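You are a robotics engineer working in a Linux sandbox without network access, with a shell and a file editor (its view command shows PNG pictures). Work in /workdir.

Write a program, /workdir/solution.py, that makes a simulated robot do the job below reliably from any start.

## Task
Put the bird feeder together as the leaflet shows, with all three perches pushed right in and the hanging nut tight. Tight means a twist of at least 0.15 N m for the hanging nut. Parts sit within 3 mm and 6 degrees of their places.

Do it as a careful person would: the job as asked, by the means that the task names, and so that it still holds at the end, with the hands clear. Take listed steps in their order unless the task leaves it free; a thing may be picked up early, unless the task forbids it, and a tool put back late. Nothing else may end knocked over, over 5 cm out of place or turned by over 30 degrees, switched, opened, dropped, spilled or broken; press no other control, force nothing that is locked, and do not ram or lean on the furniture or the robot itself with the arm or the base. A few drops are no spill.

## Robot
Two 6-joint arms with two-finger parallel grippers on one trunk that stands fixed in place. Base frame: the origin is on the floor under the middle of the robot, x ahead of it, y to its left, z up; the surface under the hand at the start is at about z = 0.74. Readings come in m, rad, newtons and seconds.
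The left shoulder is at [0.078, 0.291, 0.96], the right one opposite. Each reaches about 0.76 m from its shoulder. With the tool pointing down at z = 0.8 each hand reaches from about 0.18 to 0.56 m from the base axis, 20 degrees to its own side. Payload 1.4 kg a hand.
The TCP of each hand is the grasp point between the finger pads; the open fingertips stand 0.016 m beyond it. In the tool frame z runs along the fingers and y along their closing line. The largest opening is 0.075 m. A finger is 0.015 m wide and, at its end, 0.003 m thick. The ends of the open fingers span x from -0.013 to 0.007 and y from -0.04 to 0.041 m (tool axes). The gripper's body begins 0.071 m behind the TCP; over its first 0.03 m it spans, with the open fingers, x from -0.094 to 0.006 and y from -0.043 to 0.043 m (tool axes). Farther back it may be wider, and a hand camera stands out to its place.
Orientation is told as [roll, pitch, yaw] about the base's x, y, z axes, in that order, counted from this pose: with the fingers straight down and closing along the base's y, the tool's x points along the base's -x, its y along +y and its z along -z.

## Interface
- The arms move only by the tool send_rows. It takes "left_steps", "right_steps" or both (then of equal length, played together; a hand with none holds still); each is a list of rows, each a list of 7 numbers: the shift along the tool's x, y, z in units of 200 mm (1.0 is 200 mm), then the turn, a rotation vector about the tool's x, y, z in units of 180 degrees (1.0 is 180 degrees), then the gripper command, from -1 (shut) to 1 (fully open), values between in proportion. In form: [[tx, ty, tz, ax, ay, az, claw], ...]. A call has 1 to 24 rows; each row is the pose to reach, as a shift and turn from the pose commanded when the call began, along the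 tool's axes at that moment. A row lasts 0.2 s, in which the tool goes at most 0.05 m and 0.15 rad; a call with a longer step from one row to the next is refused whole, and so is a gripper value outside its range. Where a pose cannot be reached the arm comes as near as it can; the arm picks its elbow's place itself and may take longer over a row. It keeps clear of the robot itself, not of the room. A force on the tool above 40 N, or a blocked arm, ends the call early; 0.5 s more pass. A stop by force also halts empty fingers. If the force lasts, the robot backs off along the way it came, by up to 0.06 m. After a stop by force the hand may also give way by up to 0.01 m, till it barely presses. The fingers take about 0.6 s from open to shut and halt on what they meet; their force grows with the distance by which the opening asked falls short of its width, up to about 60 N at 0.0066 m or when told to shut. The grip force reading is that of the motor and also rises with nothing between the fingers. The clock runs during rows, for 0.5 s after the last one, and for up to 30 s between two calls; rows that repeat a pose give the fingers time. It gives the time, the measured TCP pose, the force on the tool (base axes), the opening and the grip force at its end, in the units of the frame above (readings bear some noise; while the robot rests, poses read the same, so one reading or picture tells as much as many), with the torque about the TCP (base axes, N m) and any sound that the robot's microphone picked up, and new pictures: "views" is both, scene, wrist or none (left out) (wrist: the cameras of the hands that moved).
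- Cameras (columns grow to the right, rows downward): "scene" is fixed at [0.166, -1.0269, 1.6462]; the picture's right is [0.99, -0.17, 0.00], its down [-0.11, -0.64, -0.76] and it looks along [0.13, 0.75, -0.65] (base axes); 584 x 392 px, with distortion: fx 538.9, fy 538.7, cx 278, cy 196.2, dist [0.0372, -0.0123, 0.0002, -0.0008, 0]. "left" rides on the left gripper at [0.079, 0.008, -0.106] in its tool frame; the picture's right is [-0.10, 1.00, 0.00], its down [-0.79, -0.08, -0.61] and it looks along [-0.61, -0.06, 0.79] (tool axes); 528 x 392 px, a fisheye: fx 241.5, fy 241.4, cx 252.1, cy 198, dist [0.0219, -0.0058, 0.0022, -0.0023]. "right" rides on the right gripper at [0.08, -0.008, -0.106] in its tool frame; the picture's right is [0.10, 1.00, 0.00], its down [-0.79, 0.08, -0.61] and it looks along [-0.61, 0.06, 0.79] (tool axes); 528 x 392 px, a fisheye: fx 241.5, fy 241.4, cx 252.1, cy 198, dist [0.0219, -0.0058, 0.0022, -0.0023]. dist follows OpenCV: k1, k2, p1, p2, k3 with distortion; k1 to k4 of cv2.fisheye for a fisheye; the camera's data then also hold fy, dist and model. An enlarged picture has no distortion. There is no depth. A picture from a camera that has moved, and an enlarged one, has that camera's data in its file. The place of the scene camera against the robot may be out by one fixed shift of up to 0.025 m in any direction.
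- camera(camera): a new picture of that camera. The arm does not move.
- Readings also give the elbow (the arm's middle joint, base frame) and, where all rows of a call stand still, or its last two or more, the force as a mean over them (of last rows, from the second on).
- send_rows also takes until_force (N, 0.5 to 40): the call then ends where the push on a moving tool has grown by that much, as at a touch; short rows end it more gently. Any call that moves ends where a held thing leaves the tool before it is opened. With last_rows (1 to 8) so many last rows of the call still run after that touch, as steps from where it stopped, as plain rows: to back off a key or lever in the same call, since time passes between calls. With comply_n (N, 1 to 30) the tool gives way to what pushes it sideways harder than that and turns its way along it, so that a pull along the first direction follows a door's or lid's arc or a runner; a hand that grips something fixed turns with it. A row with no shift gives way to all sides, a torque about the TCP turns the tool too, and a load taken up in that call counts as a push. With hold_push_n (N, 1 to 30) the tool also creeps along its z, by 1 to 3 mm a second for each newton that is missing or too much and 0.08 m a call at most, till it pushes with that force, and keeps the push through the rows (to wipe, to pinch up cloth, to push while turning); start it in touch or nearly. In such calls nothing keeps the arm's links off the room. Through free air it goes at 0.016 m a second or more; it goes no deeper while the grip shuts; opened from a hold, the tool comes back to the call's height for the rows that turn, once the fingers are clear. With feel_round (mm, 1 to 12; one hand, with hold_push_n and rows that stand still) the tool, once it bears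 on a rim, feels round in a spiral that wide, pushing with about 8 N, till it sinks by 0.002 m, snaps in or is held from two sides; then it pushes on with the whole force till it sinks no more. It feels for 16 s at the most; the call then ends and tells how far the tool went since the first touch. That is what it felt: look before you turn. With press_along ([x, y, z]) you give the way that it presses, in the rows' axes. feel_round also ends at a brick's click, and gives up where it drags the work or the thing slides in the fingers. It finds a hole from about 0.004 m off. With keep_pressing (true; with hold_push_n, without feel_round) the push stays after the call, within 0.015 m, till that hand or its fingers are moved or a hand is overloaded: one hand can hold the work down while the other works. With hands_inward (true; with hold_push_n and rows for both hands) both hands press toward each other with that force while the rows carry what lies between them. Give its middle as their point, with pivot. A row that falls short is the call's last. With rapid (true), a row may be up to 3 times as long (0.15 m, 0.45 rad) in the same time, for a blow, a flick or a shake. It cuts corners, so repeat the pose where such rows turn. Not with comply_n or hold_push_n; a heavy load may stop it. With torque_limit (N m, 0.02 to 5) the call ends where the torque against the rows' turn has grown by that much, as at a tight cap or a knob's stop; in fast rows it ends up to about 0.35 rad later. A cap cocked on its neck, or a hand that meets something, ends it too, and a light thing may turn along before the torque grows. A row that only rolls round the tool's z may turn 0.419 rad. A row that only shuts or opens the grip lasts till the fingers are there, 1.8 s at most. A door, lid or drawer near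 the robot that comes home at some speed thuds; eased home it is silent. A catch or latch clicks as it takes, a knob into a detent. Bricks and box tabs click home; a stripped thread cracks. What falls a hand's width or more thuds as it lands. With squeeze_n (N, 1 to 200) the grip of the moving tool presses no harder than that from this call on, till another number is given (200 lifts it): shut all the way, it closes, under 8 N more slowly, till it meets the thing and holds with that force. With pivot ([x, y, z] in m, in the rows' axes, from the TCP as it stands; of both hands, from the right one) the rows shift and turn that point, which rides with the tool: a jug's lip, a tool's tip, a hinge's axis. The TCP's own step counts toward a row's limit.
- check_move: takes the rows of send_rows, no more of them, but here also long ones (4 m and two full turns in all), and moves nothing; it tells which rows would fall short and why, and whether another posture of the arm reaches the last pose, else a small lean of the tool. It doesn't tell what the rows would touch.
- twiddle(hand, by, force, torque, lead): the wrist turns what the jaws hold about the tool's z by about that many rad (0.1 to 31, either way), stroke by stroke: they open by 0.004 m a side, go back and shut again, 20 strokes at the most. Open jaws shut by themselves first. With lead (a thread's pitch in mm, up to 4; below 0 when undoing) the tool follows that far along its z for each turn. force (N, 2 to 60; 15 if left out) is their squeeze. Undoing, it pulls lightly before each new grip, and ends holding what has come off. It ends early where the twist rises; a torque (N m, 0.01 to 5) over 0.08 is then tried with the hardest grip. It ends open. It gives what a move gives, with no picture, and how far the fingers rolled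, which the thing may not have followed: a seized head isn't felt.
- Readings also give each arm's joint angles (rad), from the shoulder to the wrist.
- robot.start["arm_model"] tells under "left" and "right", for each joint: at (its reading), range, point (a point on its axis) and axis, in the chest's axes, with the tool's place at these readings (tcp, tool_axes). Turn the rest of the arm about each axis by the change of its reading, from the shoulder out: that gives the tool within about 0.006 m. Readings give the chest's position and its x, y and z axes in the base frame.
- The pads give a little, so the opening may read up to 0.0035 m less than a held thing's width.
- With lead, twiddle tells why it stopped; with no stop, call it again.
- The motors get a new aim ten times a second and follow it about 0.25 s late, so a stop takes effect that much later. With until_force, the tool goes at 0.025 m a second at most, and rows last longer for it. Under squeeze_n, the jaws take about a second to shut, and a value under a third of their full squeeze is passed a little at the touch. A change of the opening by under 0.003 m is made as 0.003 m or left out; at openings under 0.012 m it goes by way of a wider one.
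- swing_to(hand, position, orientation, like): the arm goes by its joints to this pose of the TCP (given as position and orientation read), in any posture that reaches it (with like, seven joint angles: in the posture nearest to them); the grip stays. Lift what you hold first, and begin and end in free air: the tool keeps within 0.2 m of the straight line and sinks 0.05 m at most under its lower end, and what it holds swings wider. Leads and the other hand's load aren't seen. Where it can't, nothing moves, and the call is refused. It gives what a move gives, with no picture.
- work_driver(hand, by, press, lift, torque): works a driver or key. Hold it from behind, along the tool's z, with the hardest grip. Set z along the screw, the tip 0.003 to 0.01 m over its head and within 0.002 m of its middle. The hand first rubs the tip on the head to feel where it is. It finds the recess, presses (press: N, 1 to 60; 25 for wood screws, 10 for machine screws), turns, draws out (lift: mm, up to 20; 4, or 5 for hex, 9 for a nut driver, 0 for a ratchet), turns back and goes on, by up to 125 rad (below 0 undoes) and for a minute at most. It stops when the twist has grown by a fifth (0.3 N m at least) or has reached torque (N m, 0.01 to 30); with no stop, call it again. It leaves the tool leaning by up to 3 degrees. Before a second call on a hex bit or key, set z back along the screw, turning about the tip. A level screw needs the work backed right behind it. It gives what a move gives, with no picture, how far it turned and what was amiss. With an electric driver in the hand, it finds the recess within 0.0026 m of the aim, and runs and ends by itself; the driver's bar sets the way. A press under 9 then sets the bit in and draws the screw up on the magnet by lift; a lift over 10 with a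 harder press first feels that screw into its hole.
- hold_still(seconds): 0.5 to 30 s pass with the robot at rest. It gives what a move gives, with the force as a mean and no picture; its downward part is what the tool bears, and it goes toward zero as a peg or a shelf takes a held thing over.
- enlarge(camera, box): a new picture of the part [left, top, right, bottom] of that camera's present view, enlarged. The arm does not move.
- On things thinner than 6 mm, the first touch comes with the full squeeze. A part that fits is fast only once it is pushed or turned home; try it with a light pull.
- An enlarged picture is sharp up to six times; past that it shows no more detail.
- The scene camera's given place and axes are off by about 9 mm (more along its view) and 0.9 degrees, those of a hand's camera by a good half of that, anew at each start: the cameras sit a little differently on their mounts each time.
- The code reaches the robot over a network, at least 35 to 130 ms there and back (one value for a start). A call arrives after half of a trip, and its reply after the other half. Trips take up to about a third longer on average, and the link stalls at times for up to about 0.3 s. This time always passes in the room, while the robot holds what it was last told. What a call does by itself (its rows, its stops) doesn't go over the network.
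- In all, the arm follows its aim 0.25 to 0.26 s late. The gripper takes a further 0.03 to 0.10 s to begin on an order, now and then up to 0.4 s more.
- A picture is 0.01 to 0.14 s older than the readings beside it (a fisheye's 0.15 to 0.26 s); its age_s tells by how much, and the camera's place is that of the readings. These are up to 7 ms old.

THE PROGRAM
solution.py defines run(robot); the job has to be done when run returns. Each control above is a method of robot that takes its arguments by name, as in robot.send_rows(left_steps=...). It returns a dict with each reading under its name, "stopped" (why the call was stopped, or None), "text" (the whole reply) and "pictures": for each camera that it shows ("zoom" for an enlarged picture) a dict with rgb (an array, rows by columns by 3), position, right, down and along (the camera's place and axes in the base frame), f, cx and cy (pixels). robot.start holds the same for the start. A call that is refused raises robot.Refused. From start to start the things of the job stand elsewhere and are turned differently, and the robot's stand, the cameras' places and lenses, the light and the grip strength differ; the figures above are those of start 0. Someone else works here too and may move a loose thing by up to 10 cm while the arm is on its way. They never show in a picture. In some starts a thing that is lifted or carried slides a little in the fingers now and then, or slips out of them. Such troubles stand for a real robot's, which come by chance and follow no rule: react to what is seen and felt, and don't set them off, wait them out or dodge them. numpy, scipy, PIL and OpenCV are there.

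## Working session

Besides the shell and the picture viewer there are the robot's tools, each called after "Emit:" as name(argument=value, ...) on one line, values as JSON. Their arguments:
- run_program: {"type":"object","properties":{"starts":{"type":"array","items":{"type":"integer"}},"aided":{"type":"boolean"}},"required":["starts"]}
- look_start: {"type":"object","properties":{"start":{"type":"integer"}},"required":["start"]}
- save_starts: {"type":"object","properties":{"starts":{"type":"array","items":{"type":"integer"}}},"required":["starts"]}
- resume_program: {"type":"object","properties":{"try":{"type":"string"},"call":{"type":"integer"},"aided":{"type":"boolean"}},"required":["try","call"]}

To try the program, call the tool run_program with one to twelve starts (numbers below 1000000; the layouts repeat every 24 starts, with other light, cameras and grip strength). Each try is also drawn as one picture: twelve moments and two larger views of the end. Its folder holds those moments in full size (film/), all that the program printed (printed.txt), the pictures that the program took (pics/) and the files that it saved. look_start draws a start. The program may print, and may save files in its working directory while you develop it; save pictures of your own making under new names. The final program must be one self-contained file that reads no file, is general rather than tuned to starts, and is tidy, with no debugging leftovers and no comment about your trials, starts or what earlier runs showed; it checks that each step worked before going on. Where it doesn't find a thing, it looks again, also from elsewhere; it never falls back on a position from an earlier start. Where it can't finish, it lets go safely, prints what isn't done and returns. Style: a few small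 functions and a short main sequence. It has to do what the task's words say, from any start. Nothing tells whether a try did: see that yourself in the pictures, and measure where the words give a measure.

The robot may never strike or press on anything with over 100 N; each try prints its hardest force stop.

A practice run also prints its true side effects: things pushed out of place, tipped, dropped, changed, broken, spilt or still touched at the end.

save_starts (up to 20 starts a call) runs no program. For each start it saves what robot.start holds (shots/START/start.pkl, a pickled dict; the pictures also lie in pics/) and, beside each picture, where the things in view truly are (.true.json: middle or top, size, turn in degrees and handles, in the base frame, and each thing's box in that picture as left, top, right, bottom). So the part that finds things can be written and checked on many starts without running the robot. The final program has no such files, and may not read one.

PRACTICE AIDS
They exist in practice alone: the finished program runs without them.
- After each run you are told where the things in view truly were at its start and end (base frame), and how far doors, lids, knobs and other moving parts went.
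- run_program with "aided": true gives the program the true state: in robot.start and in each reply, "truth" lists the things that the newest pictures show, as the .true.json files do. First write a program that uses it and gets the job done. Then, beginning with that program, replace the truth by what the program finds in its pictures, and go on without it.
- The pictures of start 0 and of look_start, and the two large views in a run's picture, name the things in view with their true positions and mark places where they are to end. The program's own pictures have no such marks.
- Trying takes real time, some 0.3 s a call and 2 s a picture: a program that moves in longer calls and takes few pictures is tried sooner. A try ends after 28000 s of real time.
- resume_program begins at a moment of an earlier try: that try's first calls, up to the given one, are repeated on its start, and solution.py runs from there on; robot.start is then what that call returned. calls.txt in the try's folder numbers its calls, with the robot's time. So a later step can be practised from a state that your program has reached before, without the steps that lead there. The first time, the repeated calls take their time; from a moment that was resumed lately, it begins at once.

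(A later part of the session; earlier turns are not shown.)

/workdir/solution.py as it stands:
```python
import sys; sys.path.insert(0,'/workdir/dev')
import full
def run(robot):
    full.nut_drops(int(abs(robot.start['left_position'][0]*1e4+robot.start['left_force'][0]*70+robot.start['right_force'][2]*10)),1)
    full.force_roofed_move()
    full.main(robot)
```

Emit:
run_program(starts=[211,212,213,214,215,216,217,218,219,220,221,222], aided=true)

```text
start 211: the program ran to its end; ended at 1440 s after 872 calls; force stops 1, the hardest at 40 N; side effects: none; picture: runs/098_start211/film.png
truly, at the start (base frame, m): feeder dish middle [0.476, 0.033, 0.84], turned -80.0 degrees; seed cone middle [0.312, -0.048, 0.762], turned 103.0 degrees; port collar middle [0.354, 0.303, 0.778], turned -82.0 degrees; perch middle [0.371, -0.165, 0.763], turned -90.0 degrees; perch middle [0.371, -0.225, 0.763], turned -90.0 degrees; perch middle [0.371, -0.285, 0.763], turned -90.0 degrees; seed tube middle [0.335, 0.069, 0.791], turned -120.0 degrees; feeder roof middle [0.613, -0.301, 0.765], turned 150.0 degrees; hanging nut middle [0.445, -0.358, 0.758], turned -26.0 degrees; bird feeder parts board middle [0.44, 0.005, 0.751], turned -90.0 degrees
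truly, at the end (base frame, m): feeder dish middle [0.342, 0.221, 0.84], turned -79.0 degrees; port collar middle [0.347, 0.214, 0.792], turned 41.0 degrees; perch middle [0.363, 0.285, 0.785], turned 163.0 degrees; perch middle [0.275, 0.209, 0.785], turned -79.0 degrees; perch middle [0.385, 0.17, 0.785], turned 39.0 degrees; seed tube middle [0.342, 0.221, 0.855], turned -109.0 degrees; feeder roof middle [0.343, 0.221, 0.905], turned -152.0 degrees; hanging nut middle [0.253, 0.084, 0.75], turned 145.0 degrees; bird feeder parts board middle [0.44, 0.005, 0.751], turned -90.0 degrees; sponge middle [0.585, -0.655, 0.896]; coffee bean beaker middle [0.44, -0.75, 0.92], turned 90.0 degrees
508 trouble: the right arm was stopped: stopped in row 1 (right hand): the force on the tool passed its limit at 40 N (the readings are from after the stop); the commanded pose is now the measured one
538 trouble: the nut slipped out
580 trouble: cannot find the nut
621 trouble: cannot find the nut
662 trouble: cannot find the nut
702 trouble: cannot find the nut
743 trouble: cannot find the nut
784 trouble: cannot find the nut
827 trouble: cannot find the nut
870 trouble: cannot find the nut
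871 not done: nut

start 212: the program ran to its end; ended at 1631 s after 885 calls; force stops 0; side effects: none; picture: runs/098_start212/film.png
truly, at the start (base frame, m): feeder dish middle [0.263, 0.059, 0.84], turned -37.0 degrees; seed cone middle [0.444, 0.092, 0.762], turned -32.0 degrees; port collar middle [0.366, 0.42, 0.778], turned 50.0 degrees; perch middle [0.271, -0.115, 0.763], turned -90.0 degrees; perch middle [0.271, -0.175, 0.763], turned -90.0 degrees; perch middle [0.271, -0.235, 0.763], turned -90.0 degrees; seed tube middle [0.26, 0.306, 0.791], turned 95.0 degrees; feeder roof middle [0.399, -0.138, 0.765], turned 47.0 degrees; hanging nut middle [0.366, -0.338, 0.758], turned -61.0 degrees; bird feeder parts board middle [0.34, 0.055, 0.751], turned -90.0 degrees; bird feeder leaflet middle [0.672, 0.054, 0.873], turned -95.0 degrees
truly, at the end (base frame, m): feeder dish middle [0.385, -0.213, 0.84], turned 174.0 degrees; seed cone middle [0.385, -0.213, 0.776], turned 12.0 degrees; port collar middle [0.392, -0.218, 0.792], turned 54.0 degrees; perch middle [0.44, -0.253, 0.785], turned 50.0 degrees; perch middle [0.391, -0.145, 0.785], turned 179.0 degrees; perch middle [0.324, -0.241, 0.785], turned -61.0 degrees; seed tube middle [0.385, -0.212, 0.855], turned -101.0 degrees; feeder roof middle [0.385, -0.212, 0.905], turned 133.0 degrees; hanging nut middle [0.755, -0.216, 0.749], turned -119.0 degrees; sponge middle [0.485, -0.605, 0.896]; bird feeder parts board middle [0.34, 0.055, 0.751], turned -90.0 degrees; coffee bean beaker middle [0.34, -0.7, 0.92], turned 90.0 degrees
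461 trouble: the nut slipped out
510 trouble: cannot find the nut
556 trouble: cannot find the nut
604 trouble: cannot find the nut
650 trouble: cannot find the nut
696 trouble: cannot find the nut
742 trouble: cannot find the nut
787 trouble: cannot find the nut
835 trouble: cannot find the nut
883 trouble: cannot find the nut
884 not done: nut

start 213: the program ran to its end; ended at 1462 s after 859 calls; force stops 0; side effects: none; picture: runs/098_start213/film.png
truly, at the start (base frame, m): feeder dish middle [0.409, 0.036, 0.84], turned 76.0 degrees; seed cone middle [0.376, 0.285, 0.762], turned 6.0 degrees; port collar middle [0.429, 0.387, 0.778], turned 83.0 degrees; perch middle [0.375, -0.118, 0.763], turned -89.0 degrees; perch middle [0.376, -0.178, 0.763], turned -89.0 degrees; perch middle [0.377, -0.238, 0.763], turned -89.0 degrees; seed tube middle [0.279, 0.285, 0.791], turned 148.0 degrees; feeder roof middle [0.616, -0.273, 0.765], turned 159.0 degrees; hanging nut middle [0.516, -0.334, 0.758], turned 106.0 degrees; bird feeder parts board middle [0.44, 0.053, 0.751], turned -89.0 degrees; coffee bean beaker middle [0.44, -0.7, 0.92], turned 90.0 degrees; sponge middle [0.585, -0.605, 0.896]
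truly, at the end (base frame, m): feeder dish middle [0.415, 0.344, 0.84], turned -32.0 degrees; port collar middle [0.411, 0.352, 0.792], turned -152.0 degrees; perch middle [0.482, 0.342, 0.785], turned 87.0 degrees; perch middle [0.384, 0.404, 0.785], turned -154.0 degrees; perch middle [0.38, 0.287, 0.785], turned -30.0 degrees; seed tube middle [0.415, 0.344, 0.855], turned 46.0 degrees; feeder roof middle [0.415, 0.344, 0.905], turned -166.0 degrees; hanging nut middle [0.415, 0.344, 0.943], turned -74.0 degrees; bird feeder parts board middle [0.44, 0.053, 0.751], turned -89.0 degrees; coffee bean beaker middle [0.44, -0.7, 0.92], turned 90.0 degrees; sponge middle [0.585, -0.605, 0.896]
539 trouble: the nut slipped out
838 trouble: a perch does not go right in

start 214: the program ran to its end; ended at 1564 s after 907 calls; force stops 0; side effects: none; picture: runs/098_start214/film.png
truly, at the start (base frame, m): feeder dish middle [0.339, -0.063, 0.84], turned 82.0 degrees; seed cone middle [0.212, 0.014, 0.76], turned 100.0 degrees; port collar middle [0.496, 0.055, 0.778], turned 115.0 degrees; perch middle [0.321, -0.265, 0.763], turned -90.0 degrees; perch middle [0.321, -0.325, 0.763], turned -90.0 degrees; perch middle [0.321, -0.385, 0.763], turned -90.0 degrees; seed tube middle [0.468, 0.177, 0.791], turned 33.0 degrees; feeder roof middle [0.456, -0.315, 0.765], turned 41.0 degrees; hanging nut middle [0.381, -0.425, 0.758], turned -79.0 degrees; bird feeder parts board middle [0.39, -0.095, 0.751], turned -90.0 degrees; bird feeder leaflet middle [0.694, 0.003, 0.873], turned -87.0 degrees
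truly, at the end (base frame, m): feeder dish middle [0.381, -0.182, 0.84], turned 170.0 degrees; seed cone middle [0.381, -0.182, 0.776], turned -126.0 degrees; port collar middle [0.373, -0.185, 0.792], turned -70.0 degrees; perch middle [0.393, -0.116, 0.785], turned 168.0 degrees; perch middle [0.433, -0.225, 0.785], turned 54.0 degrees; perch middle [0.318, -0.204, 0.785], turned -72.0 degrees; seed tube middle [0.381, -0.181, 0.855], turned -107.0 degrees; feeder roof middle [0.381, -0.182, 0.905], turned -40.0 degrees; hanging nut middle [0.381, -0.182, 0.943], turned 142.0 degrees; bird feeder parts board middle [0.39, -0.095, 0.751], turned -90.0 degrees
546 trouble: the nut slipped out
594 trouble: lost the nut

start 215: the program ran to its end; ended at 1579 s after 946 calls; force stops 0; side effects: none; picture: runs/098_start215/film.png
truly, at the start (base frame, m): feeder dish middle [0.499, -0.073, 0.84], turned 88.0 degrees; seed cone middle [0.388, 0.226, 0.762], turned 97.0 degrees; port collar middle [0.531, 0.145, 0.778], turned -156.0 degrees; perch middle [0.421, -0.215, 0.763], turned -90.0 degrees; perch middle [0.421, -0.275, 0.763], turned -90.0 degrees; perch middle [0.421, -0.335, 0.763], turned -90.0 degrees; seed tube middle [0.356, 0.112, 0.791], turned 63.0 degrees; feeder roof middle [0.59, -0.286, 0.765], turned 31.0 degrees; hanging nut middle [0.592, -0.423, 0.758], turned -65.0 degrees; bird feeder parts board middle [0.49, -0.045, 0.751], turned -90.0 degrees
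truly, at the end (base frame, m): feeder dish middle [0.367, -0.076, 0.84], turned 49.0 degrees; seed cone middle [0.367, -0.076, 0.776], turned 161.0 degrees; port collar middle [0.37, -0.067, 0.792], turned 169.0 degrees; perch middle [0.381, -0.01, 0.785], turned 170.0 degrees; perch middle [0.304, -0.098, 0.785], turned -69.0 degrees; perch middle [0.418, -0.12, 0.785], turned 48.0 degrees; seed tube middle [0.368, -0.075, 0.855], turned 23.0 degrees; feeder roof middle [0.368, -0.075, 0.905], turned 49.0 degrees; hanging nut middle [0.367, -0.076, 0.943], turned 87.0 degrees; bird feeder parts board middle [0.49, -0.045, 0.751], turned -90.0 degrees
116 trouble: the dish slipped out
635 trouble: the nut slipped out

start 216: the program ran to its end; ended at 1486 s after 879 calls; force stops 0; side effects: none; picture: runs/098_start216/film.png
truly, at the start (base frame, m): feeder dish middle [0.334, 0.093, 0.84], turned 38.0 degrees; seed cone middle [0.229, -0.104, 0.762], turned -49.0 degrees; port collar middle [0.272, 0.285, 0.778], turned 141.0 degrees; perch middle [0.317, -0.204, 0.763], turned -89.0 degrees; perch middle [0.318, -0.264, 0.763], turned -89.0 degrees; perch middle [0.319, -0.324, 0.763], turned -89.0 degrees; seed tube middle [0.397, 0.308, 0.791], turned 46.0 degrees; feeder roof middle [0.456, -0.24, 0.765], turned -60.0 degrees; hanging nut middle [0.481, -0.41, 0.758], turned 156.0 degrees; bird feeder parts board middle [0.381, -0.033, 0.751], turned -89.0 degrees; bird feeder leaflet middle [0.717, 0.027, 0.873], turned -84.0 degrees
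truly, at the end (base frame, m): feeder dish middle [0.332, 0.227, 0.84], turned 26.0 degrees; port collar middle [0.323, 0.228, 0.792], turned -94.0 degrees; perch middle [0.362, 0.167, 0.785], turned 26.0 degrees; perch middle [0.37, 0.283, 0.785], turned 150.0 degrees; perch middle [0.265, 0.231, 0.785], turned -94.0 degrees; seed tube middle [0.332, 0.228, 0.855], turned -138.0 degrees; feeder roof middle [0.332, 0.228, 0.905], turned -91.0 degrees; hanging nut middle [0.332, 0.227, 0.943], turned 176.0 degrees; bird feeder parts board middle [0.381, -0.033, 0.751], turned -89.0 degrees
133 trouble: the cone is not as it was
475 trouble: the roof slipped out
594 trouble: the nut slipped out

start 217: the program ran to its end; ended at 1345 s after 794 calls; force stops 0; side effects: none; picture: runs/098_start217/film.png
truly, at the start (base frame, m): feeder dish middle [0.445, 0.035, 0.84], turned 92.0 degrees; seed cone middle [0.521, 0.261, 0.762], turned 98.0 degrees; port collar middle [0.415, 0.224, 0.778], turned -116.0 degrees; perch middle [0.324, -0.116, 0.763], turned -90.0 degrees; perch middle [0.323, -0.176, 0.763], turned -90.0 degrees; perch middle [0.323, -0.236, 0.763], turned -90.0 degrees; seed tube middle [0.415, 0.416, 0.791], turned 126.0 degrees; feeder roof middle [0.243, 0.026, 0.765], turned -159.0 degrees; hanging nut middle [0.449, -0.235, 0.758], turned 139.0 degrees; bird feeder parts board middle [0.393, 0.053, 0.751], turned -90.0 degrees; bird feeder leaflet middle [0.703, 0.128, 0.873], turned -84.0 degrees
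truly, at the end (base frame, m): feeder dish middle [0.362, 0.226, 0.84], turned 124.0 degrees; port collar middle [0.369, 0.23, 0.792], turned 124.0 degrees; perch middle [0.366, 0.159, 0.785], turned 1.0 degrees; perch middle [0.302, 0.255, 0.785], turned -116.0 degrees; perch middle [0.418, 0.262, 0.785], turned 124.0 degrees; seed tube middle [0.362, 0.226, 0.855], turned -61.0 degrees; feeder roof middle [0.362, 0.226, 0.905], turned 133.0 degrees; hanging nut middle [0.362, 0.226, 0.943], turned -167.0 degrees; sponge middle [0.535, -0.605, 0.896]; bird feeder parts board middle [0.393, 0.053, 0.751], turned -90.0 degrees; coffee bean beaker middle [0.39, -0.7, 0.92], turned 90.0 degrees
503 trouble: the nut slipped out

start 218: the program ran to its end; ended at 1319 s after 778 calls; force stops 0; side effects: none; picture: runs/098_start218/film.png
truly, at the start (base frame, m): feeder dish middle [0.351, 0.061, 0.84], turned -124.0 degrees; seed cone middle [0.548, 0.143, 0.762], turned 55.0 degrees; port collar middle [0.549, 0.227, 0.778], turned 9.0 degrees; perch middle [0.367, -0.169, 0.763], turned -89.0 degrees; perch middle [0.368, -0.229, 0.763], turned -89.0 degrees; perch middle [0.369, -0.289, 0.763], turned -89.0 degrees; seed tube middle [0.302, 0.217, 0.791], turned -70.0 degrees; feeder roof middle [0.545, -0.154, 0.765], turned -75.0 degrees; hanging nut middle [0.406, -0.332, 0.758], turned -70.0 degrees; bird feeder parts board middle [0.431, 0.003, 0.751], turned -89.0 degrees
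truly, at the end (base frame, m): feeder dish middle [0.317, 0.059, 0.84], turned -143.0 degrees; port collar middle [0.326, 0.06, 0.792], turned 97.0 degrees; perch middle [0.291, -0.002, 0.785], turned -25.0 degrees; perch middle [0.384, 0.068, 0.785], turned 99.0 degrees; perch middle [0.277, 0.113, 0.785], turned -144.0 degrees; seed tube middle [0.317, 0.059, 0.855], turned 57.0 degrees; feeder roof middle [0.317, 0.06, 0.905], turned -96.0 degrees; hanging nut middle [0.317, 0.059, 0.943], turned -97.0 degrees; bird feeder parts board middle [0.431, 0.003, 0.751], turned -89.0 degrees; sponge middle [0.585, -0.655, 0.896]; coffee bean beaker middle [0.44, -0.75, 0.92], turned 90.0 degrees
494 trouble: the nut slipped out

start 219: the program ran to its end; ended at 1610 s after 996 calls; force stops 0; side effects: bf nut on the floor; picture: runs/098_start219/film.png
truly, at the start (base frame, m): feeder dish middle [0.39, -0.004, 0.84], turned 7.0 degrees; seed cone middle [0.361, 0.273, 0.762], turned -144.0 degrees; port collar middle [0.452, 0.471, 0.778], turned -168.0 degrees; perch middle [0.41, -0.11, 0.763], turned -91.0 degrees; perch middle [0.409, -0.17, 0.763], turned -91.0 degrees; perch middle [0.408, -0.23, 0.763], turned -91.0 degrees; seed tube middle [0.508, 0.332, 0.791], turned -131.0 degrees; feeder roof middle [0.574, -0.097, 0.765], turned 131.0 degrees; hanging nut middle [0.582, -0.3, 0.758], turned 124.0 degrees; bird feeder parts board middle [0.481, 0.059, 0.751], turned -91.0 degrees
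truly, at the end (base frame, m): feeder dish middle [0.419, 0.153, 0.84], turned -138.0 degrees; port collar middle [0.417, 0.146, 0.792], turned -18.0 degrees; perch middle [0.375, 0.205, 0.785], turned -140.0 degrees; perch middle [0.485, 0.168, 0.785], turned 104.0 degrees; perch middle [0.398, 0.09, 0.785], turned -20.0 degrees; seed tube middle [0.419, 0.154, 0.855], turned 121.0 degrees; feeder roof middle [0.419, 0.154, 0.905], turned 144.0 degrees; bird feeder parts board middle [0.481, 0.059, 0.751], turned -91.0 degrees; coffee bean beaker middle [0.49, -0.7, 0.92], turned 90.0 degrees; sponge middle [0.635, -0.605, 0.896]
60 trouble: the dish was moved during the survey
628 trouble: the nut slipped out
674 trouble: cannot find the nut
714 trouble: cannot find the nut
754 trouble: cannot find the nut
794 trouble: cannot find the nut
834 trouble: cannot find the nut
874 trouble: cannot find the nut
914 trouble: cannot find the nut
954 trouble: cannot find the nut
994 trouble: cannot find the nut
995 not done: nut

start 220: the program ran to its end; ended at 1476 s after 857 calls; force stops 0; side effects: bf nut on the floor; picture: runs/098_start220/film.png
truly, at the start (base frame, m): feeder dish middle [0.375, -0.027, 0.84], turned -86.0 degrees; seed cone middle [0.451, 0.106, 0.762], turned 5.0 degrees; port collar middle [0.463, 0.255, 0.778], turned 120.0 degrees; perch middle [0.321, -0.165, 0.763], turned -90.0 degrees; perch middle [0.321, -0.225, 0.763], turned -90.0 degrees; perch middle [0.321, -0.285, 0.763], turned -90.0 degrees; seed tube middle [0.225, 0.12, 0.791], turned -85.0 degrees; feeder roof middle [0.509, -0.179, 0.765], turned -97.0 degrees; hanging nut middle [0.391, -0.305, 0.758], turned -34.0 degrees; bird feeder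 parts board middle [0.39, 0.005, 0.751], turned -90.0 degrees
truly, at the end (base frame, m): feeder dish middle [0.301, -0.051, 0.84], turned -129.0 degrees; port collar middle [0.295, -0.046, 0.792], turned -128.0 degrees; perch middle [0.291, -0.118, 0.785], turned -13.0 degrees; perch middle [0.364, -0.026, 0.785], turned 118.0 degrees; perch middle [0.249, -0.01, 0.785], turned -121.0 degrees; seed tube middle [0.302, -0.051, 0.855], turned -105.0 degrees; feeder roof middle [0.302, -0.051, 0.905], turned -137.0 degrees; sponge middle [0.535, -0.655, 0.896]; bird feeder parts board middle [0.39, 0.005, 0.751], turned -90.0 degrees; coffee bean beaker middle [0.39, -0.75, 0.92], turned 90.0 degrees
462 trouble: the nut slipped out
505 trouble: cannot find the nut
546 trouble: cannot find the nut
589 trouble: cannot find the nut
630 trouble: cannot find the nut
679 trouble: cannot find the nut
723 trouble: cannot find the nut
766 trouble: cannot find the nut
812 trouble: cannot find the nut
855 trouble: cannot find the nut
856 not done: nut

start 221: the program ran to its end; ended at 1427 s after 834 calls; force stops 0; side effects: none; picture: runs/098_start221/film.png
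truly, at the start (base frame, m): feeder dish middle [0.429, 0.022, 0.84], turned -77.0 degrees; seed cone middle [0.539, 0.238, 0.762], turned 87.0 degrees; port collar middle [0.327, 0.385, 0.778], turned -99.0 degrees; perch middle [0.318, -0.155, 0.763], turned -90.0 degrees; perch middle [0.318, -0.215, 0.763], turned -90.0 degrees; perch middle [0.317, -0.275, 0.763], turned -90.0 degrees; seed tube middle [0.266, 0.276, 0.791], turned 69.0 degrees; feeder roof middle [0.439, -0.198, 0.765], turned 99.0 degrees; hanging nut middle [0.402, -0.324, 0.758], turned -17.0 degrees; bird feeder parts board middle [0.388, 0.014, 0.751], turned -90.0 degrees; bird feeder leaflet middle [0.722, 0.041, 0.873], turned -96.0 degrees
truly, at the end (base frame, m): feeder dish middle [0.339, -0.053, 0.84], turned 94.0 degrees; seed cone middle [0.339, -0.053, 0.776], turned -128.0 degrees; port collar middle [0.334, -0.046, 0.792], turned -145.0 degrees; perch middle [0.3, 0.002, 0.785], turned -146.0 degrees; perch middle [0.311, -0.114, 0.785], turned -15.0 degrees; perch middle [0.406, -0.048, 0.785], turned 84.0 degrees; seed tube middle [0.338, -0.053, 0.855], turned 174.0 degrees; feeder roof middle [0.339, -0.053, 0.905], turned -17.0 degrees; hanging nut middle [0.339, -0.053, 0.943], turned 58.0 degrees; sponge middle [0.535, -0.655, 0.896]; bird feeder parts board middle [0.388, 0.014, 0.751], turned -90.0 degrees; coffee bean beaker middle [0.39, -0.75, 0.92], turned 90.0 degrees
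558 trouble: the nut slipped out

start 222: the program ran to its end; ended at 1429 s after 834 calls; force stops 0; side effects: none; picture: runs/098_start222/film.png
truly, at the start (base frame, m): feeder dish middle [0.339, -0.093, 0.84], turned 172.0 degrees; seed cone middle [0.291, 0.03, 0.762], turned 116.0 degrees; port collar middle [0.44, 0.383, 0.778], turned -85.0 degrees; perch middle [0.373, -0.197, 0.763], turned -89.0 degrees; perch middle [0.374, -0.257, 0.763], turned -89.0 degrees; perch middle [0.375, -0.317, 0.763], turned -89.0 degrees; seed tube middle [0.502, 0.249, 0.791], turned 160.0 degrees; feeder roof middle [0.549, -0.188, 0.765], turned -8.0 degrees; hanging nut middle [0.454, -0.334, 0.758], turned 55.0 degrees; bird feeder parts board middle [0.439, -0.026, 0.751], turned -89.0 degrees
truly, at the end (base frame, m): feeder dish middle [0.381, 0.242, 0.84], turned 146.0 degrees; port collar middle [0.384, 0.234, 0.792], turned 25.0 degrees; perch middle [0.314, 0.247, 0.785], turned -90.0 degrees; perch middle [0.419, 0.297, 0.785], turned 144.0 degrees; perch middle [0.409, 0.181, 0.785], turned 24.0 degrees; seed tube middle [0.381, 0.242, 0.855], turned 55.0 degrees; feeder roof middle [0.381, 0.242, 0.905], turned 67.0 degrees; hanging nut middle [0.381, 0.242, 0.943], turned 4.0 degrees; bird feeder parts board middle [0.439, -0.026, 0.751], turned -89.0 degrees
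517 trouble: the nut slipped out
```

```bash
cd /workdir && cp keep/v2.py solution.py && for s in 211 212 213 214; do echo "=== $s"; awk '/MARK s7/{f=1} f' runs/098_start$s/log.txt | grep -E '!!|TRUE|at \[|> plan|set_down|grasp|turn_feeder|push mark|perch out|dragged|force|make_room|pick_up' | awk '{$2=""; print}' | cut -c1-190 | head -48; done
```

```text
=== 211
475  > grasp left dish
488  > set_down left dish [[0.0, 0.0, 1.0], [0.34, 0.23, 0.75]]
501  > plan nut right 0.49 191s
501  > grasp right nut
508  reply send_rows stopped in row 1 (right hand): the force on the tool passed its limit at 40 N (the readings are from after the stop); the commanded pose is now the measured one ['stoppe
508  !! trouble: the right arm was stopped: stopped in row 1 (right hand): the force on the tool passed its limit at 40 N (the readings are from after the stop); the commanded pose is now th
508  at [('attempt', 2173), ('do_step', 2164), ('stack', 2008), ('pick', 1602), ('grasp', 1587), ('grip', 925), ('send', 839)]
514  > plan nut right 0.24 1s
514  > grasp right nut
535  !! injected drop nut from dish [-37. -68. 191.]
538  TRUE hanging nut [0.253, 0.084, 0.75] 103 believed False [0.335, 0.209, 0.758] tilt 110
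538  !! trouble: the nut slipped out
538  at [('attempt', 2173), ('do_step', 2164), ('stack', 2015), ('travel', 1036), ('try_travel', 1046), ('follow', 876), ('<genexpr>', 876), ('send', 835)]
580  !! trouble: cannot find the nut
580  at [('attempt', 2173), ('do_step', 2160), ('take_stock', 1397)]
621  !! trouble: cannot find the nut
621  at [('attempt', 2173), ('do_step', 2160), ('take_stock', 1397)]
662  !! trouble: cannot find the nut
662  at [('attempt', 2173), ('do_step', 2160), ('take_stock', 1397)]
702  !! trouble: cannot find the nut
702  at [('attempt', 2173), ('do_step', 2160), ('take_stock', 1397)]
743  !! trouble: cannot find the nut
743  at [('attempt', 2173), ('do_step', 2160), ('take_stock', 1397)]
784  !! trouble: cannot find the nut
784  at [('attempt', 2173), ('do_step', 2160), ('take_stock', 1397)]
827  !! trouble: cannot find the nut
827  at [('attempt', 2173), ('do_step', 2160), ('take_stock', 1397)]
870  !! trouble: cannot find the nut
870  at [('attempt', 2173), ('do_step', 2160), ('take_stock', 1397)]
871  !! not done: nut
=== 212
421  > grasp right dish
434  > set_down right dish [[0.0, 0.0, 1.0], [0.38, -0.21, 0.75]]
447  > plan nut right 0.34 174s
447  > grasp right nut
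458  !! injected drop nut from dish [ 57. -23. 318.]
461  TRUE hanging nut [0.755, -0.216, 0.749] 110 believed False [0.425, -0.211, 0.758] tilt 110
461  !! trouble: the nut slipped out
461  at [('attempt', 2173), ('do_step', 2164), ('stack', 2012), ('watch_near', 1351), ('watch', 1337), ('try_travel', 1046), ('follow', 876), ('<genexpr>', 876), ('send', 835)]
510  !! trouble: cannot find the nut
510  at [('attempt', 2173), ('do_step', 2160), ('take_stock', 1397)]
556  !! trouble: cannot find the nut
556  at [('attempt', 2173), ('do_step', 2160), ('take_stock', 1397)]
604  !! trouble: cannot find the nut
604  at [('attempt', 2173), ('do_step', 2160), ('take_stock', 1397)]
650  !! trouble: cannot find the nut
650  at [('attempt', 2173), ('do_step', 2160), ('take_stock', 1397)]
696  !! trouble: cannot find the nut
696  at [('attempt', 2173), ('do_step', 2160), ('take_stock', 1397)]
742  !! trouble: cannot find the nut
742  at [('attempt', 2173), ('do_step', 2160), ('take_stock', 1397)]
787  !! trouble: cannot find the nut
787  at [('attempt', 2173), ('do_step', 2160), ('take_stock', 1397)]
835  !! trouble: cannot find the nut
835  at [('attempt', 2173), ('do_step', 2160), ('take_stock', 1397)]
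883  !! trouble: cannot find the nut
883  at [('attempt', 2173), ('do_step', 2160), ('take_stock', 1397)]
884  !! not done: nut
=== 213
492  > grasp left dish
505  > set_down left dish [[0.0, 0.0, 1.0], [0.41, 0.34, 0.75]]
518  > plan nut right 0.17 134s
518  > grasp right nut
536  !! injected drop nut from dish [ 21. -16. 225.]
539  TRUE hanging nut [0.537, 0.222, 0.758] 110 believed False [0.416, 0.337, 0.758] tilt 110
539  !! trouble: the nut slipped out
539  at [('attempt', 2173), ('do_step', 2164), ('stack', 2015), ('travel', 1036), ('try_travel', 1046), ('follow', 876), ('<genexpr>', 876), ('send', 835)]
551  > grasp left nut
560  > set_down left nut [[-0.45, -0.82, -0.34], [0.29, 0.2, 0.77]]
570  > plan nut left 0.33 67s
570  > grasp left nut
633  dragged -0.3 1.5s
642  dragged 0.1 0.9s
651  dragged 0.2 1.3s
661  dragged -0.5 1.0s
671  dragged 0.6 1.0s
679  dragged -0.3 0.9s
688  dragged 0.4 0.9s
698  dragged 0.0 1.0s
707  dragged 0.1 0.9s
716  dragged 0.0 1.0s
726  dragged 0.0 1.0s
737  dragged 0.0 1.5s
743  force l [-0.2, -0.6, 1.1] [0.11, 0.02, 0.02]
745  dragged 11.3 1.2s
749  force l [0.7, -0.5, 0.9] [0.03, 0.15, 0.07]
751  dragged 4.3 1.0s
758  > turn_feeder
769  dragged 37.7 2.5s
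773  > turn_feeder
787  dragged 36.9 3.5s
791  push mark 1.00
791  push mark 1.00
791  push mark 1.00
802  perch out 0.0
806  push mark 1.00
806  push mark 1.00
806  push mark 1.00
806  push mark 1.00
806  push mark 1.00
819  perch out 0.9
823  push mark 1.00
823  push mark 1.00
823  push mark 1.00
823  push mark 1.00
823  push mark 1.00
838  perch out 2.6
=== 214
507  > grasp left dish
521  > set_down left dish [[0.0, 0.0, 1.0], [0.28, -0.0, 0.75]]
533  > plan nut right 0.34 173s
533  > grasp right nut
543  !! injected drop nut from dish [-40. -99. 243.]
546  TRUE hanging nut [0.258, -0.117, 0.758] 110 believed False [0.208, -0.092, 0.758] tilt 110
546  !! trouble: the nut slipped out
546  at [('attempt', 2173), ('do_step', 2164), ('stack', 2012), ('watch_near', 1351), ('watch', 1337), ('try_travel', 1046), ('follow', 876), ('<genexpr>', 876), ('send', 835)]
556  > grasp right dish
570  > set_down right dish [[0.0, 0.0, 1.0], [0.39, -0.18, 0.75]]
583  > grasp left nut
594  !! trouble: lost the nut
594  at [('attempt', 2173), ('do_step', 2164), ('stack', 2004), ('prepare', 1806), ('arrange', 1746), ('pick', 1606)]
595  > set_down left nut [[0.93, 0.13, -0.34], [0.3, 0.04, 0.77]]
610  > grasp left nut
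619  > set_down left nut [[0.28, 0.9, -0.34], [0.24, 0.25, 0.77]]
629  > plan nut left 0.41 61s
629  > grasp left nut
689  dragged 0.6 1.3s
699  dragged -0.0 0.9s
709  dragged 0.6 1.2s
718  dragged 0.3 1.0s
730  dragged 0.4 1.0s
740  dragged 0.5 1.0s
749  dragged -0.2 0.9s
758  dragged 0.6 1.1s
768  dragged 0.2 0.9s
779  dragged 0.2 1.0s
790  dragged 0.4 1.3s
800  dragged 0.2 1.1s
807  force r [-0.2, 0.8, 1.8] [-0.05, 0.03, -0.04]
809  dragged -0.6 1.0s
814  force r [0.4, 0.6, -0.1] [0.02, 0.1, -0.09]
816  dragged -0.6 1.3s
823  > turn_feeder
835  dragged 34.7 2.5s
838  > turn_feeder
852  dragged 37.3 1.8s
855  push mark 1.00
855  push mark 1.00
855  push mark 1.00
869  perch out 0.5
872  push mark 1.00
872  push mark 1.00
872  push mark 1.00
872  push mark 1.00
872  push mark 1.00
886  perch out 0.4
```

```bash
cd /workdir && awk '$1>=498 && $1<=582' runs/098_start211/log.txt | cut -c1-200 | head -120; cat ov.py pv.py
```

```text
 499  743.6 see L collar ok agree 0.60 chi 1.0 size 178 [-0.5 -1.5 -0.2 -0.1  0.2  0.3] 1.8s
 500  743.6 see L dish ok agree 0.90 chi 1.2 size 200 [-0.5 -0.2  0.3 -0.1  0.1  0. ] 1.4s
 501  747.8 > plan nut right 0.49 191s
 501  747.8 > grasp right nut
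 504  754.3 see R nut ok agree 0.93 chi 1.1 size 120 [-0.5 -0.2  0.6 -0.1 -0.3  0. ] 0.9s
 506  756.4 see R nut ok agree 0.94 chi 1.2 size 120 [-0.3  0.3 -0.3 -0.1 -0.3  0.1] 0.5s
 508  759.7   reply send_rows stopped in row 1 (right hand): the force on the tool passed its limit at 40 N (the readings are from after the stop); the commanded pose is now the measured one ['stopped
 508  759.7 !! trouble: the right arm was stopped: stopped in row 1 (right hand): the force on the tool passed its limit at 40 N (the readings are from after the stop); the commanded pose is now the m
 508  759.7    at [('attempt', 2173), ('do_step', 2164), ('stack', 2008), ('pick', 1602), ('grasp', 1587), ('grip', 925), ('send', 839)]
 513  768.4 see L dish ok agree 0.95 chi 3.1 size 200 [-1.3  2.4 -0.1  0.1  0.1  0.2] 0.5s
 514  768.4 see R nut ok agree 0.57 chi 3.6 size 81 [ 2.3 -0.   0.9  0.2 -0.2 -0.5] 1.3s
 514  768.4 > sweep []
 514  768.4 > plan nut right 0.24 1s
 514  768.4 > grasp right nut
 518  776.6 see R nut NO agree 0.40 chi 7.1 size 120 [ 2.  -1.4  1.4 -0.1  0.1 -0.6] 0.5s
 519  776.6 see R nut ok agree 0.65 chi 4.6 size 103 vs 0.64 [ 3.2 -2.  -0.4  1.   1.9 -3.8] 5.8s
 521  780.6 see R nut ok agree 0.60 chi 5.4 size 120 [-1.7  0.9  0.7  0.3  0.4 -0.1] 1.3s
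 525  787.1    grip r 0.025 [-0.7, 0.7, 0.8]
 527  788.9 see R nut ok agree 0.93 chi 5.3 size 120 [-0.2 -0.1  0.9  2.2  5.5  2.4] 1.2s
 531  800.0 see R collar ok agree 0.70 chi 2.0 size 173 [-1.1  1.4  1.2  0.1  0.1  0.2] 1.2s
 532  800.0 see R roof ok agree 0.82 chi 4.8 size 200 [ 0.1 -0.   0.5  0.   0.4  0.1] 0.4s
 533  800.0 see R dish ok agree 0.69 chi 1.5 size 200 [ 0.2 -0.2 -0.1 -0.1 -0.   0. ] 0.6s
 534  800.0 see R rod NO agree 0.50 chi 0.0 size 103 [-0.  0.  0. -0. -0.  0.] 0.3s
 535  802.6 !! injected drop nut from dish [-37. -68. 191.]
 536  803.8   reply send_rows None ['heard: thud']
 538  805.9    TRUE hanging nut [0.253, 0.084, 0.75] 103 believed False [0.335, 0.209, 0.758] tilt 110
 538  805.9 !! trouble: the nut slipped out
 538  805.9    at [('attempt', 2173), ('do_step', 2164), ('stack', 2015), ('travel', 1036), ('try_travel', 1046), ('follow', 876), ('<genexpr>', 876), ('send', 835)]
 540  811.0 see L dish ok agree 0.96 chi 0.5 size 199 [-0.2  0.   0.4 -0.  -0.   0. ] 0.6s
 540  811.0 > sweep ['nut']
 543  816.1 > try_place left nut [0.33 0.19]
 544  816.1 see L nut NO agree 0.20 chi 4.0 size 111 vs 0.00 [ -4.7 -16.2  -4.5  -3.4   2.4   1.1] 7.7s
 544  816.1 > try_place left nut [0.46 0.42]
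 545  816.1 see L nut NO agree 0.30 chi 2.7 size 59 vs 0.21 [12.6  3.1  5.   0.1  0.2 -0.6] 4.5s
 546  816.1 > try_place left nut [0.33 0.19]
 547  816.1 see L nut NO agree 0.22 chi 7.7 size 110 vs 0.00 [  9.1 -19.7   0.2   0.1   3.6  16.5] 10.8s
 547  816.1 > try_place left nut [0.45 0.42]
 548  816.1 see L nut NO agree 0.28 chi 0.6 size 60 vs 0.17 [2.3 1.1 2.  3.7 1.9 0.8] 6.2s
 549  816.1 > try_place right nut [0.33 0.19]
 550  816.1 see R nut NO agree 0.00 chi 24.0 size 16 vs 0.00 [38.8 22.2 -4.8 14.4 -3.5  2.8] 3.7s
 550  816.1 > try_place right nut [0.64 0.32]
 551  816.1 see R nut NO agree 0.40 chi 19.9 size 25 vs 0.21 [ -3.3 -34.  -14.1  -4.1  -1.4   0.1] 4.7s
 553  835.4 > try_place left nut [0.58 0.43]
 554  835.4 see L nut NO agree 0.51 chi 0.4 size 18 vs 0.15 [ 2.3  3.8  1.1 -0.6  2.3 -2.7] 3.4s
 554  835.4 > try_place left nut [0.33 0.19]
 555  835.4 see L nut NO agree 0.23 chi 2.7 size 83 vs 0.00 [ -5.  -12.6   0.5   6.   -2.5   1.2] 8.1s
 557  843.5 > try_place left nut [0.33 0.19]
 557  843.5 > try_place left nut [0.58 0.44]
 558  843.5 see L nut NO agree 0.31 chi 5.7 size 74 vs 0.16 [ 9.5  0.6  2.7  9.9 11.2 -1.2] 9.1s
 560  849.6 > try_place left nut [ 0.58 -0.41]
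 561  849.6 see L nut NO agree 0.33 chi 1.0 size 34 vs 0.17 [ 6.8 -0.4  1.7 -2.8  3.  -1.8] 3.3s
 561  849.6 > try_place left nut [ 0.29 -0.41]
 562  849.6 see L nut NO agree 0.30 chi 5.2 size 28 vs 0.25 [20.9 -0.5  0.7 -1.9 -4.4 -6.1] 3.6s
 564  856.7 > try_place left nut [ 0.58 -0.39]
 565  856.7 see L nut NO agree 0.35 chi 0.9 size 25 vs 0.17 [ 3.4  2.7 -0.7 -0.7 -2.1 -7.6] 2.0s
 565  856.7 > try_place left nut [0.33 0.19]
 566  856.7 see L nut NO agree 0.21 chi 3.7 size 80 vs 0.00 [-15.   -2.4   0.4   0.6  -7.8  -4.3] 2.4s
 568  863.0 > try_place right nut [ 0.59 -0.41]
 569  863.0 see R nut NO agree 0.42 chi 2.5 size 36 vs 0.14 [ 10.4   2.    2.1  -0.    2.  -10.6] 4.1s
 569  863.0 > try_place right nut [0.57 0.43]
 570  863.0 see R nut NO agree 0.30 chi 1.2 size 38 vs 0.16 [6.4 3.  2.1 0.6 4.4 4. ] 4.8s
 572  871.4 > try_place right nut [0.58 0.42]
 572  871.4 > try_place right nut [ 0.59 -0.42]
 573  871.4 see R nut NO agree 0.24 chi 5.2 size 73 vs 0.14 [17.6  0.3  3.6 -3.7  7.9  1.9] 6.7s
 575  877.5 > try_place right nut [ 0.59 -0.42]
 576  877.5 see R nut NO agree 0.43 chi 2.8 size 47 vs 0.15 [11.8 -1.2  2.7  3.4  6.5 -1.9] 10.8s
 576  877.5 > try_place right nut [0.57 0.43]
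 577  877.5 see R nut NO agree 0.25 chi 1.4 size 33 vs 0.16 [6.8 1.7 1.5 1.2 4.3 6.9] 6.4s
 579  885.7 > try_place right nut [0.44 0.43]
 579  885.7 > try_place right nut [0.58 0.42]
 580  885.7 see R nut NO agree 0.31 chi 2.1 size 10 vs 0.15 [10.8 -7.9 -1.3 -1.8  0.3  3.8] 3.2s
 580  885.7 !! trouble: cannot find the nut
 580  885.7    at [('attempt', 2173), ('do_step', 2160), ('take_stock', 1397)]
 581  885.7 see L dish ok agree 0.96 chi 2.8 size 199 [-0.5  2.2 -0.2  0.2  0.   0.1] 0.8s
 581  885.7 > sweep ['nut']
import sys,glob; sys.path.insert(0,'/workdir/dev')
from harness import tile,cv2
run=glob.glob('/workdir/runs/'+sys.argv[1])[0]; cols,scale=int(sys.argv[2]),float(sys.argv[3]); ims=[]
for a in sys.argv[4:]:
    f=f'{run}/m/{int(a):04d}.jpg' if a.isdigit() else (glob.glob(f'{run}/{a}')+glob.glob(f'{run}/{a}.jpg')+glob.glob(f'{run}/pics/{a}.png'))[0]
    im=cv2.imread(f)[...,::-1].copy()
    if not a.isdigit(): cv2.putText(im,a,(3,18),0,.55,(255,255,0),2)
    ims.append(im)
tile(ims,cols,scale)
"pv.py RUN cols scale first-last ... : tiles the program's own pictures between call numbers"
import sys,glob,os; sys.path.insert(0,'/workdir/dev')
from harness import tile,cv2
run=glob.glob('/workdir/runs/'+sys.argv[1])[0]; cols,scale=int(sys.argv[2]),float(sys.argv[3]); ims=[]
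want=set()
for a in sys.argv[4:]:
    lo,_,hi=a.partition('-'); want|=set(range(int(lo),int(hi or lo)+1))
calls=[l.split() for l in open(run+'/calls.txt')]; calls=[c for c in calls if c and c[0].isdigit() and c[3] in('enlarge','camera')]
pics=sorted((f for f in glob.glob(run+'/pics/*.png') if int(os.path.basename(f).split('_')[0])),key=lambda f:int(os.path.basename(f).split('_')[0]))
print(len(calls),len(pics))
for c,f in zip(calls,pics):
    if int(c[0]) in want:
        im=cv2.imread(f)[...,::-1].copy(); cv2.putText(im,c[0]+' '+c[1]+' p'+os.path.basename(f)[:-9],(3,28),0,1,(255,255,0),2); ims.append(im)
print(len(ims)); tile(ims,cols,scale)
```

```bash
cd /workdir && for s in 215 216 217 218 219 220 221 222; do echo "=== $s"; awk '/MARK s7/{f=1} f' runs/098_start$s/log.txt | grep -E '!!|TRUE|> plan|set_down|grasp|turn_feeder|perch out|make_room|pick_up|dragged [1-9][0-9]' | grep -v "cannot find" | awk '{$2=""; print}' | cut -c1-150 | head -30; done
```

```text
=== 215
592  > grasp right dish
606  > set_down right dish [[0.0, 0.0, 1.0], [0.38, -0.07, 0.75]]
620  > plan nut right 0.32 150s
620  > grasp right nut
632  !! injected drop nut from dish [ 36. 8. 230.]
635  TRUE hanging nut [0.522, 0.035, 0.758] 110 believed False [0.354, -0.057, 0.758] tilt 110
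635  !! trouble: the nut slipped out
650  > grasp left nut
663  > set_down left nut [[0.1, -0.93, -0.34], [0.33, 0.27, 0.77]]
674  > plan nut left 0.33 117s
674  > grasp left nut
863  > turn_feeder
875  dragged 33.6 1.5s
879  > turn_feeder
891  dragged 36.9 2.5s
909  perch out 0.4
925  perch out -0.1
943  perch out 0.1
=== 216
547  > grasp left dish
561  > set_down left dish [[0.0, 0.0, 1.0], [0.35, 0.23, 0.75]]
574  > plan nut right 0.38 151s
574  > grasp right nut
591  !! injected drop nut from dish [ 10. -76. 196.]
594  TRUE hanging nut [0.378, 0.111, 0.758] 110 believed False [0.348, 0.21, 0.758] tilt 110
594  !! trouble: the nut slipped out
605  > plan nut left 0.19 0s
605  > grasp left nut
795  > turn_feeder
809  dragged 33.3 1.5s
813  > turn_feeder
825  dragged 39.3 2.9s
841  perch out -0.0
859  perch out -0.1
875  perch out 0.5
=== 217
454  > grasp left dish
470  > set_down left dish [[0.0, 0.0, 1.0], [0.36, 0.23, 0.75]]
484  > plan nut right 0.38 235s
484  > grasp right nut
500  !! injected drop nut from dish [-54. -88. 181.]
503  TRUE hanging nut [0.252, 0.067, 0.758] 110 believed False [0.341, 0.195, 0.758] tilt 110
503  !! trouble: the nut slipped out
514  > plan nut left 0.29 0s
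514  > grasp left nut
711  > turn_feeder
724  dragged 36.5 2.2s
727  > turn_feeder
739  dragged 39.4 2.5s
756  perch out 0.2
774  perch out 0.5
791  perch out 0.2
=== 218
449  > grasp left dish
463  > set_down left dish [[0.0, 0.0, 1.0], [0.31, 0.05, 0.75]]
475  > plan nut right 0.34 200s
475  > grasp right nut
491  !! injected drop nut from dish [ 16. -83. 262.]
494  TRUE hanging nut [0.322, -0.122, 0.758] 110 believed False [0.317, 0.01, 0.758] tilt 110
494  !! trouble: the nut slipped out
514  > plan nut right 0.33 0s
514  > grasp right nut
699  > turn_feeder
711  dragged 39.9 3.5s
714  > turn_feeder
728  dragged 36.0 3.0s
746  perch out 1.1
760  perch out 0.2
775  perch out -0.1
=== 219
559  > grasp left dish
573  > set_down left dish [[0.0, 0.0, 1.0], [0.42, 0.16, 0.75]]
585  > grasp right nut
597  > set_down right nut [[0.93, -0.14, -0.34], [0.32, -0.23, 0.77]]
609  > plan nut right 0.38 226s
609  > grasp right nut
625  !! injected drop nut from dish [-35. -25. 216.]
628  TRUE hanging nut [0.576, -0.299, 0.009] 108 believed False [0.408, 0.153, 0.758] tilt 110
628  !! trouble: the nut slipped out
995  !! not done: nut
=== 220
417  > grasp right dish
430  > set_down right dish [[0.0, 0.0, 1.0], [0.3, -0.05, 0.75]]
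443  > plan nut right 0.41 128s
443  > grasp right nut
459  !! injected drop nut from dish [-50. -42. 262.]
462  TRUE hanging nut [0.207, -0.917, 0.009] 110 believed False [0.272, -0.086, 0.758] tilt 110
462  !! trouble: the nut slipped out
856  !! not done: nut
=== 221
515  > grasp right dish
528  > set_down right dish [[0.0, 0.0, 1.0], [0.34, -0.05, 0.75]]
543  > plan nut right 0.37 202s
543  > grasp right nut
555  !! injected drop nut from dish [ 47. -85. 204.]
558  TRUE hanging nut [0.48, -0.156, 0.758] 110 believed False [0.346, -0.109, 0.758] tilt 110
558  !! trouble: the nut slipped out
568  > plan nut right 0.17 2s
568  > grasp right nut
758  > turn_feeder
771  dragged 33.1 3.4s
774  > turn_feeder
786  dragged 39.6 2.2s
801  perch out 0.2
816  perch out 0.1
831  perch out 0.5
=== 222
465  > grasp left dish
479  > set_down left dish [[0.0, 0.0, 1.0], [0.38, 0.24, 0.75]]
492  > plan nut right 0.37 174s
492  > grasp right nut
514  !! injected drop nut from dish [ 28. -45. 240.]
517  TRUE hanging nut [0.487, 0.125, 0.758] 110 believed False [0.381, 0.238, 0.758] tilt 110
517  !! trouble: the nut slipped out
535  > grasp left nut
544  > set_down left nut [[-0.54, -0.77, -0.34], [0.33, 0.09, 0.77]]
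554  > plan nut left 0.37 66s
554  > grasp left nut
749  > turn_feeder
762  dragged 37.6 1.9s
765  > turn_feeder
777  dragged 38.9 2.5s
793  perch out 0.4
811  perch out -0.5
830  perch out 0.2
```

```bash
cd /workdir && python3 pv.py '098_start211' 4 0.75 504 506 514 518 521 542 552 556 559 563 567 571
```

```text
486 486
5
```

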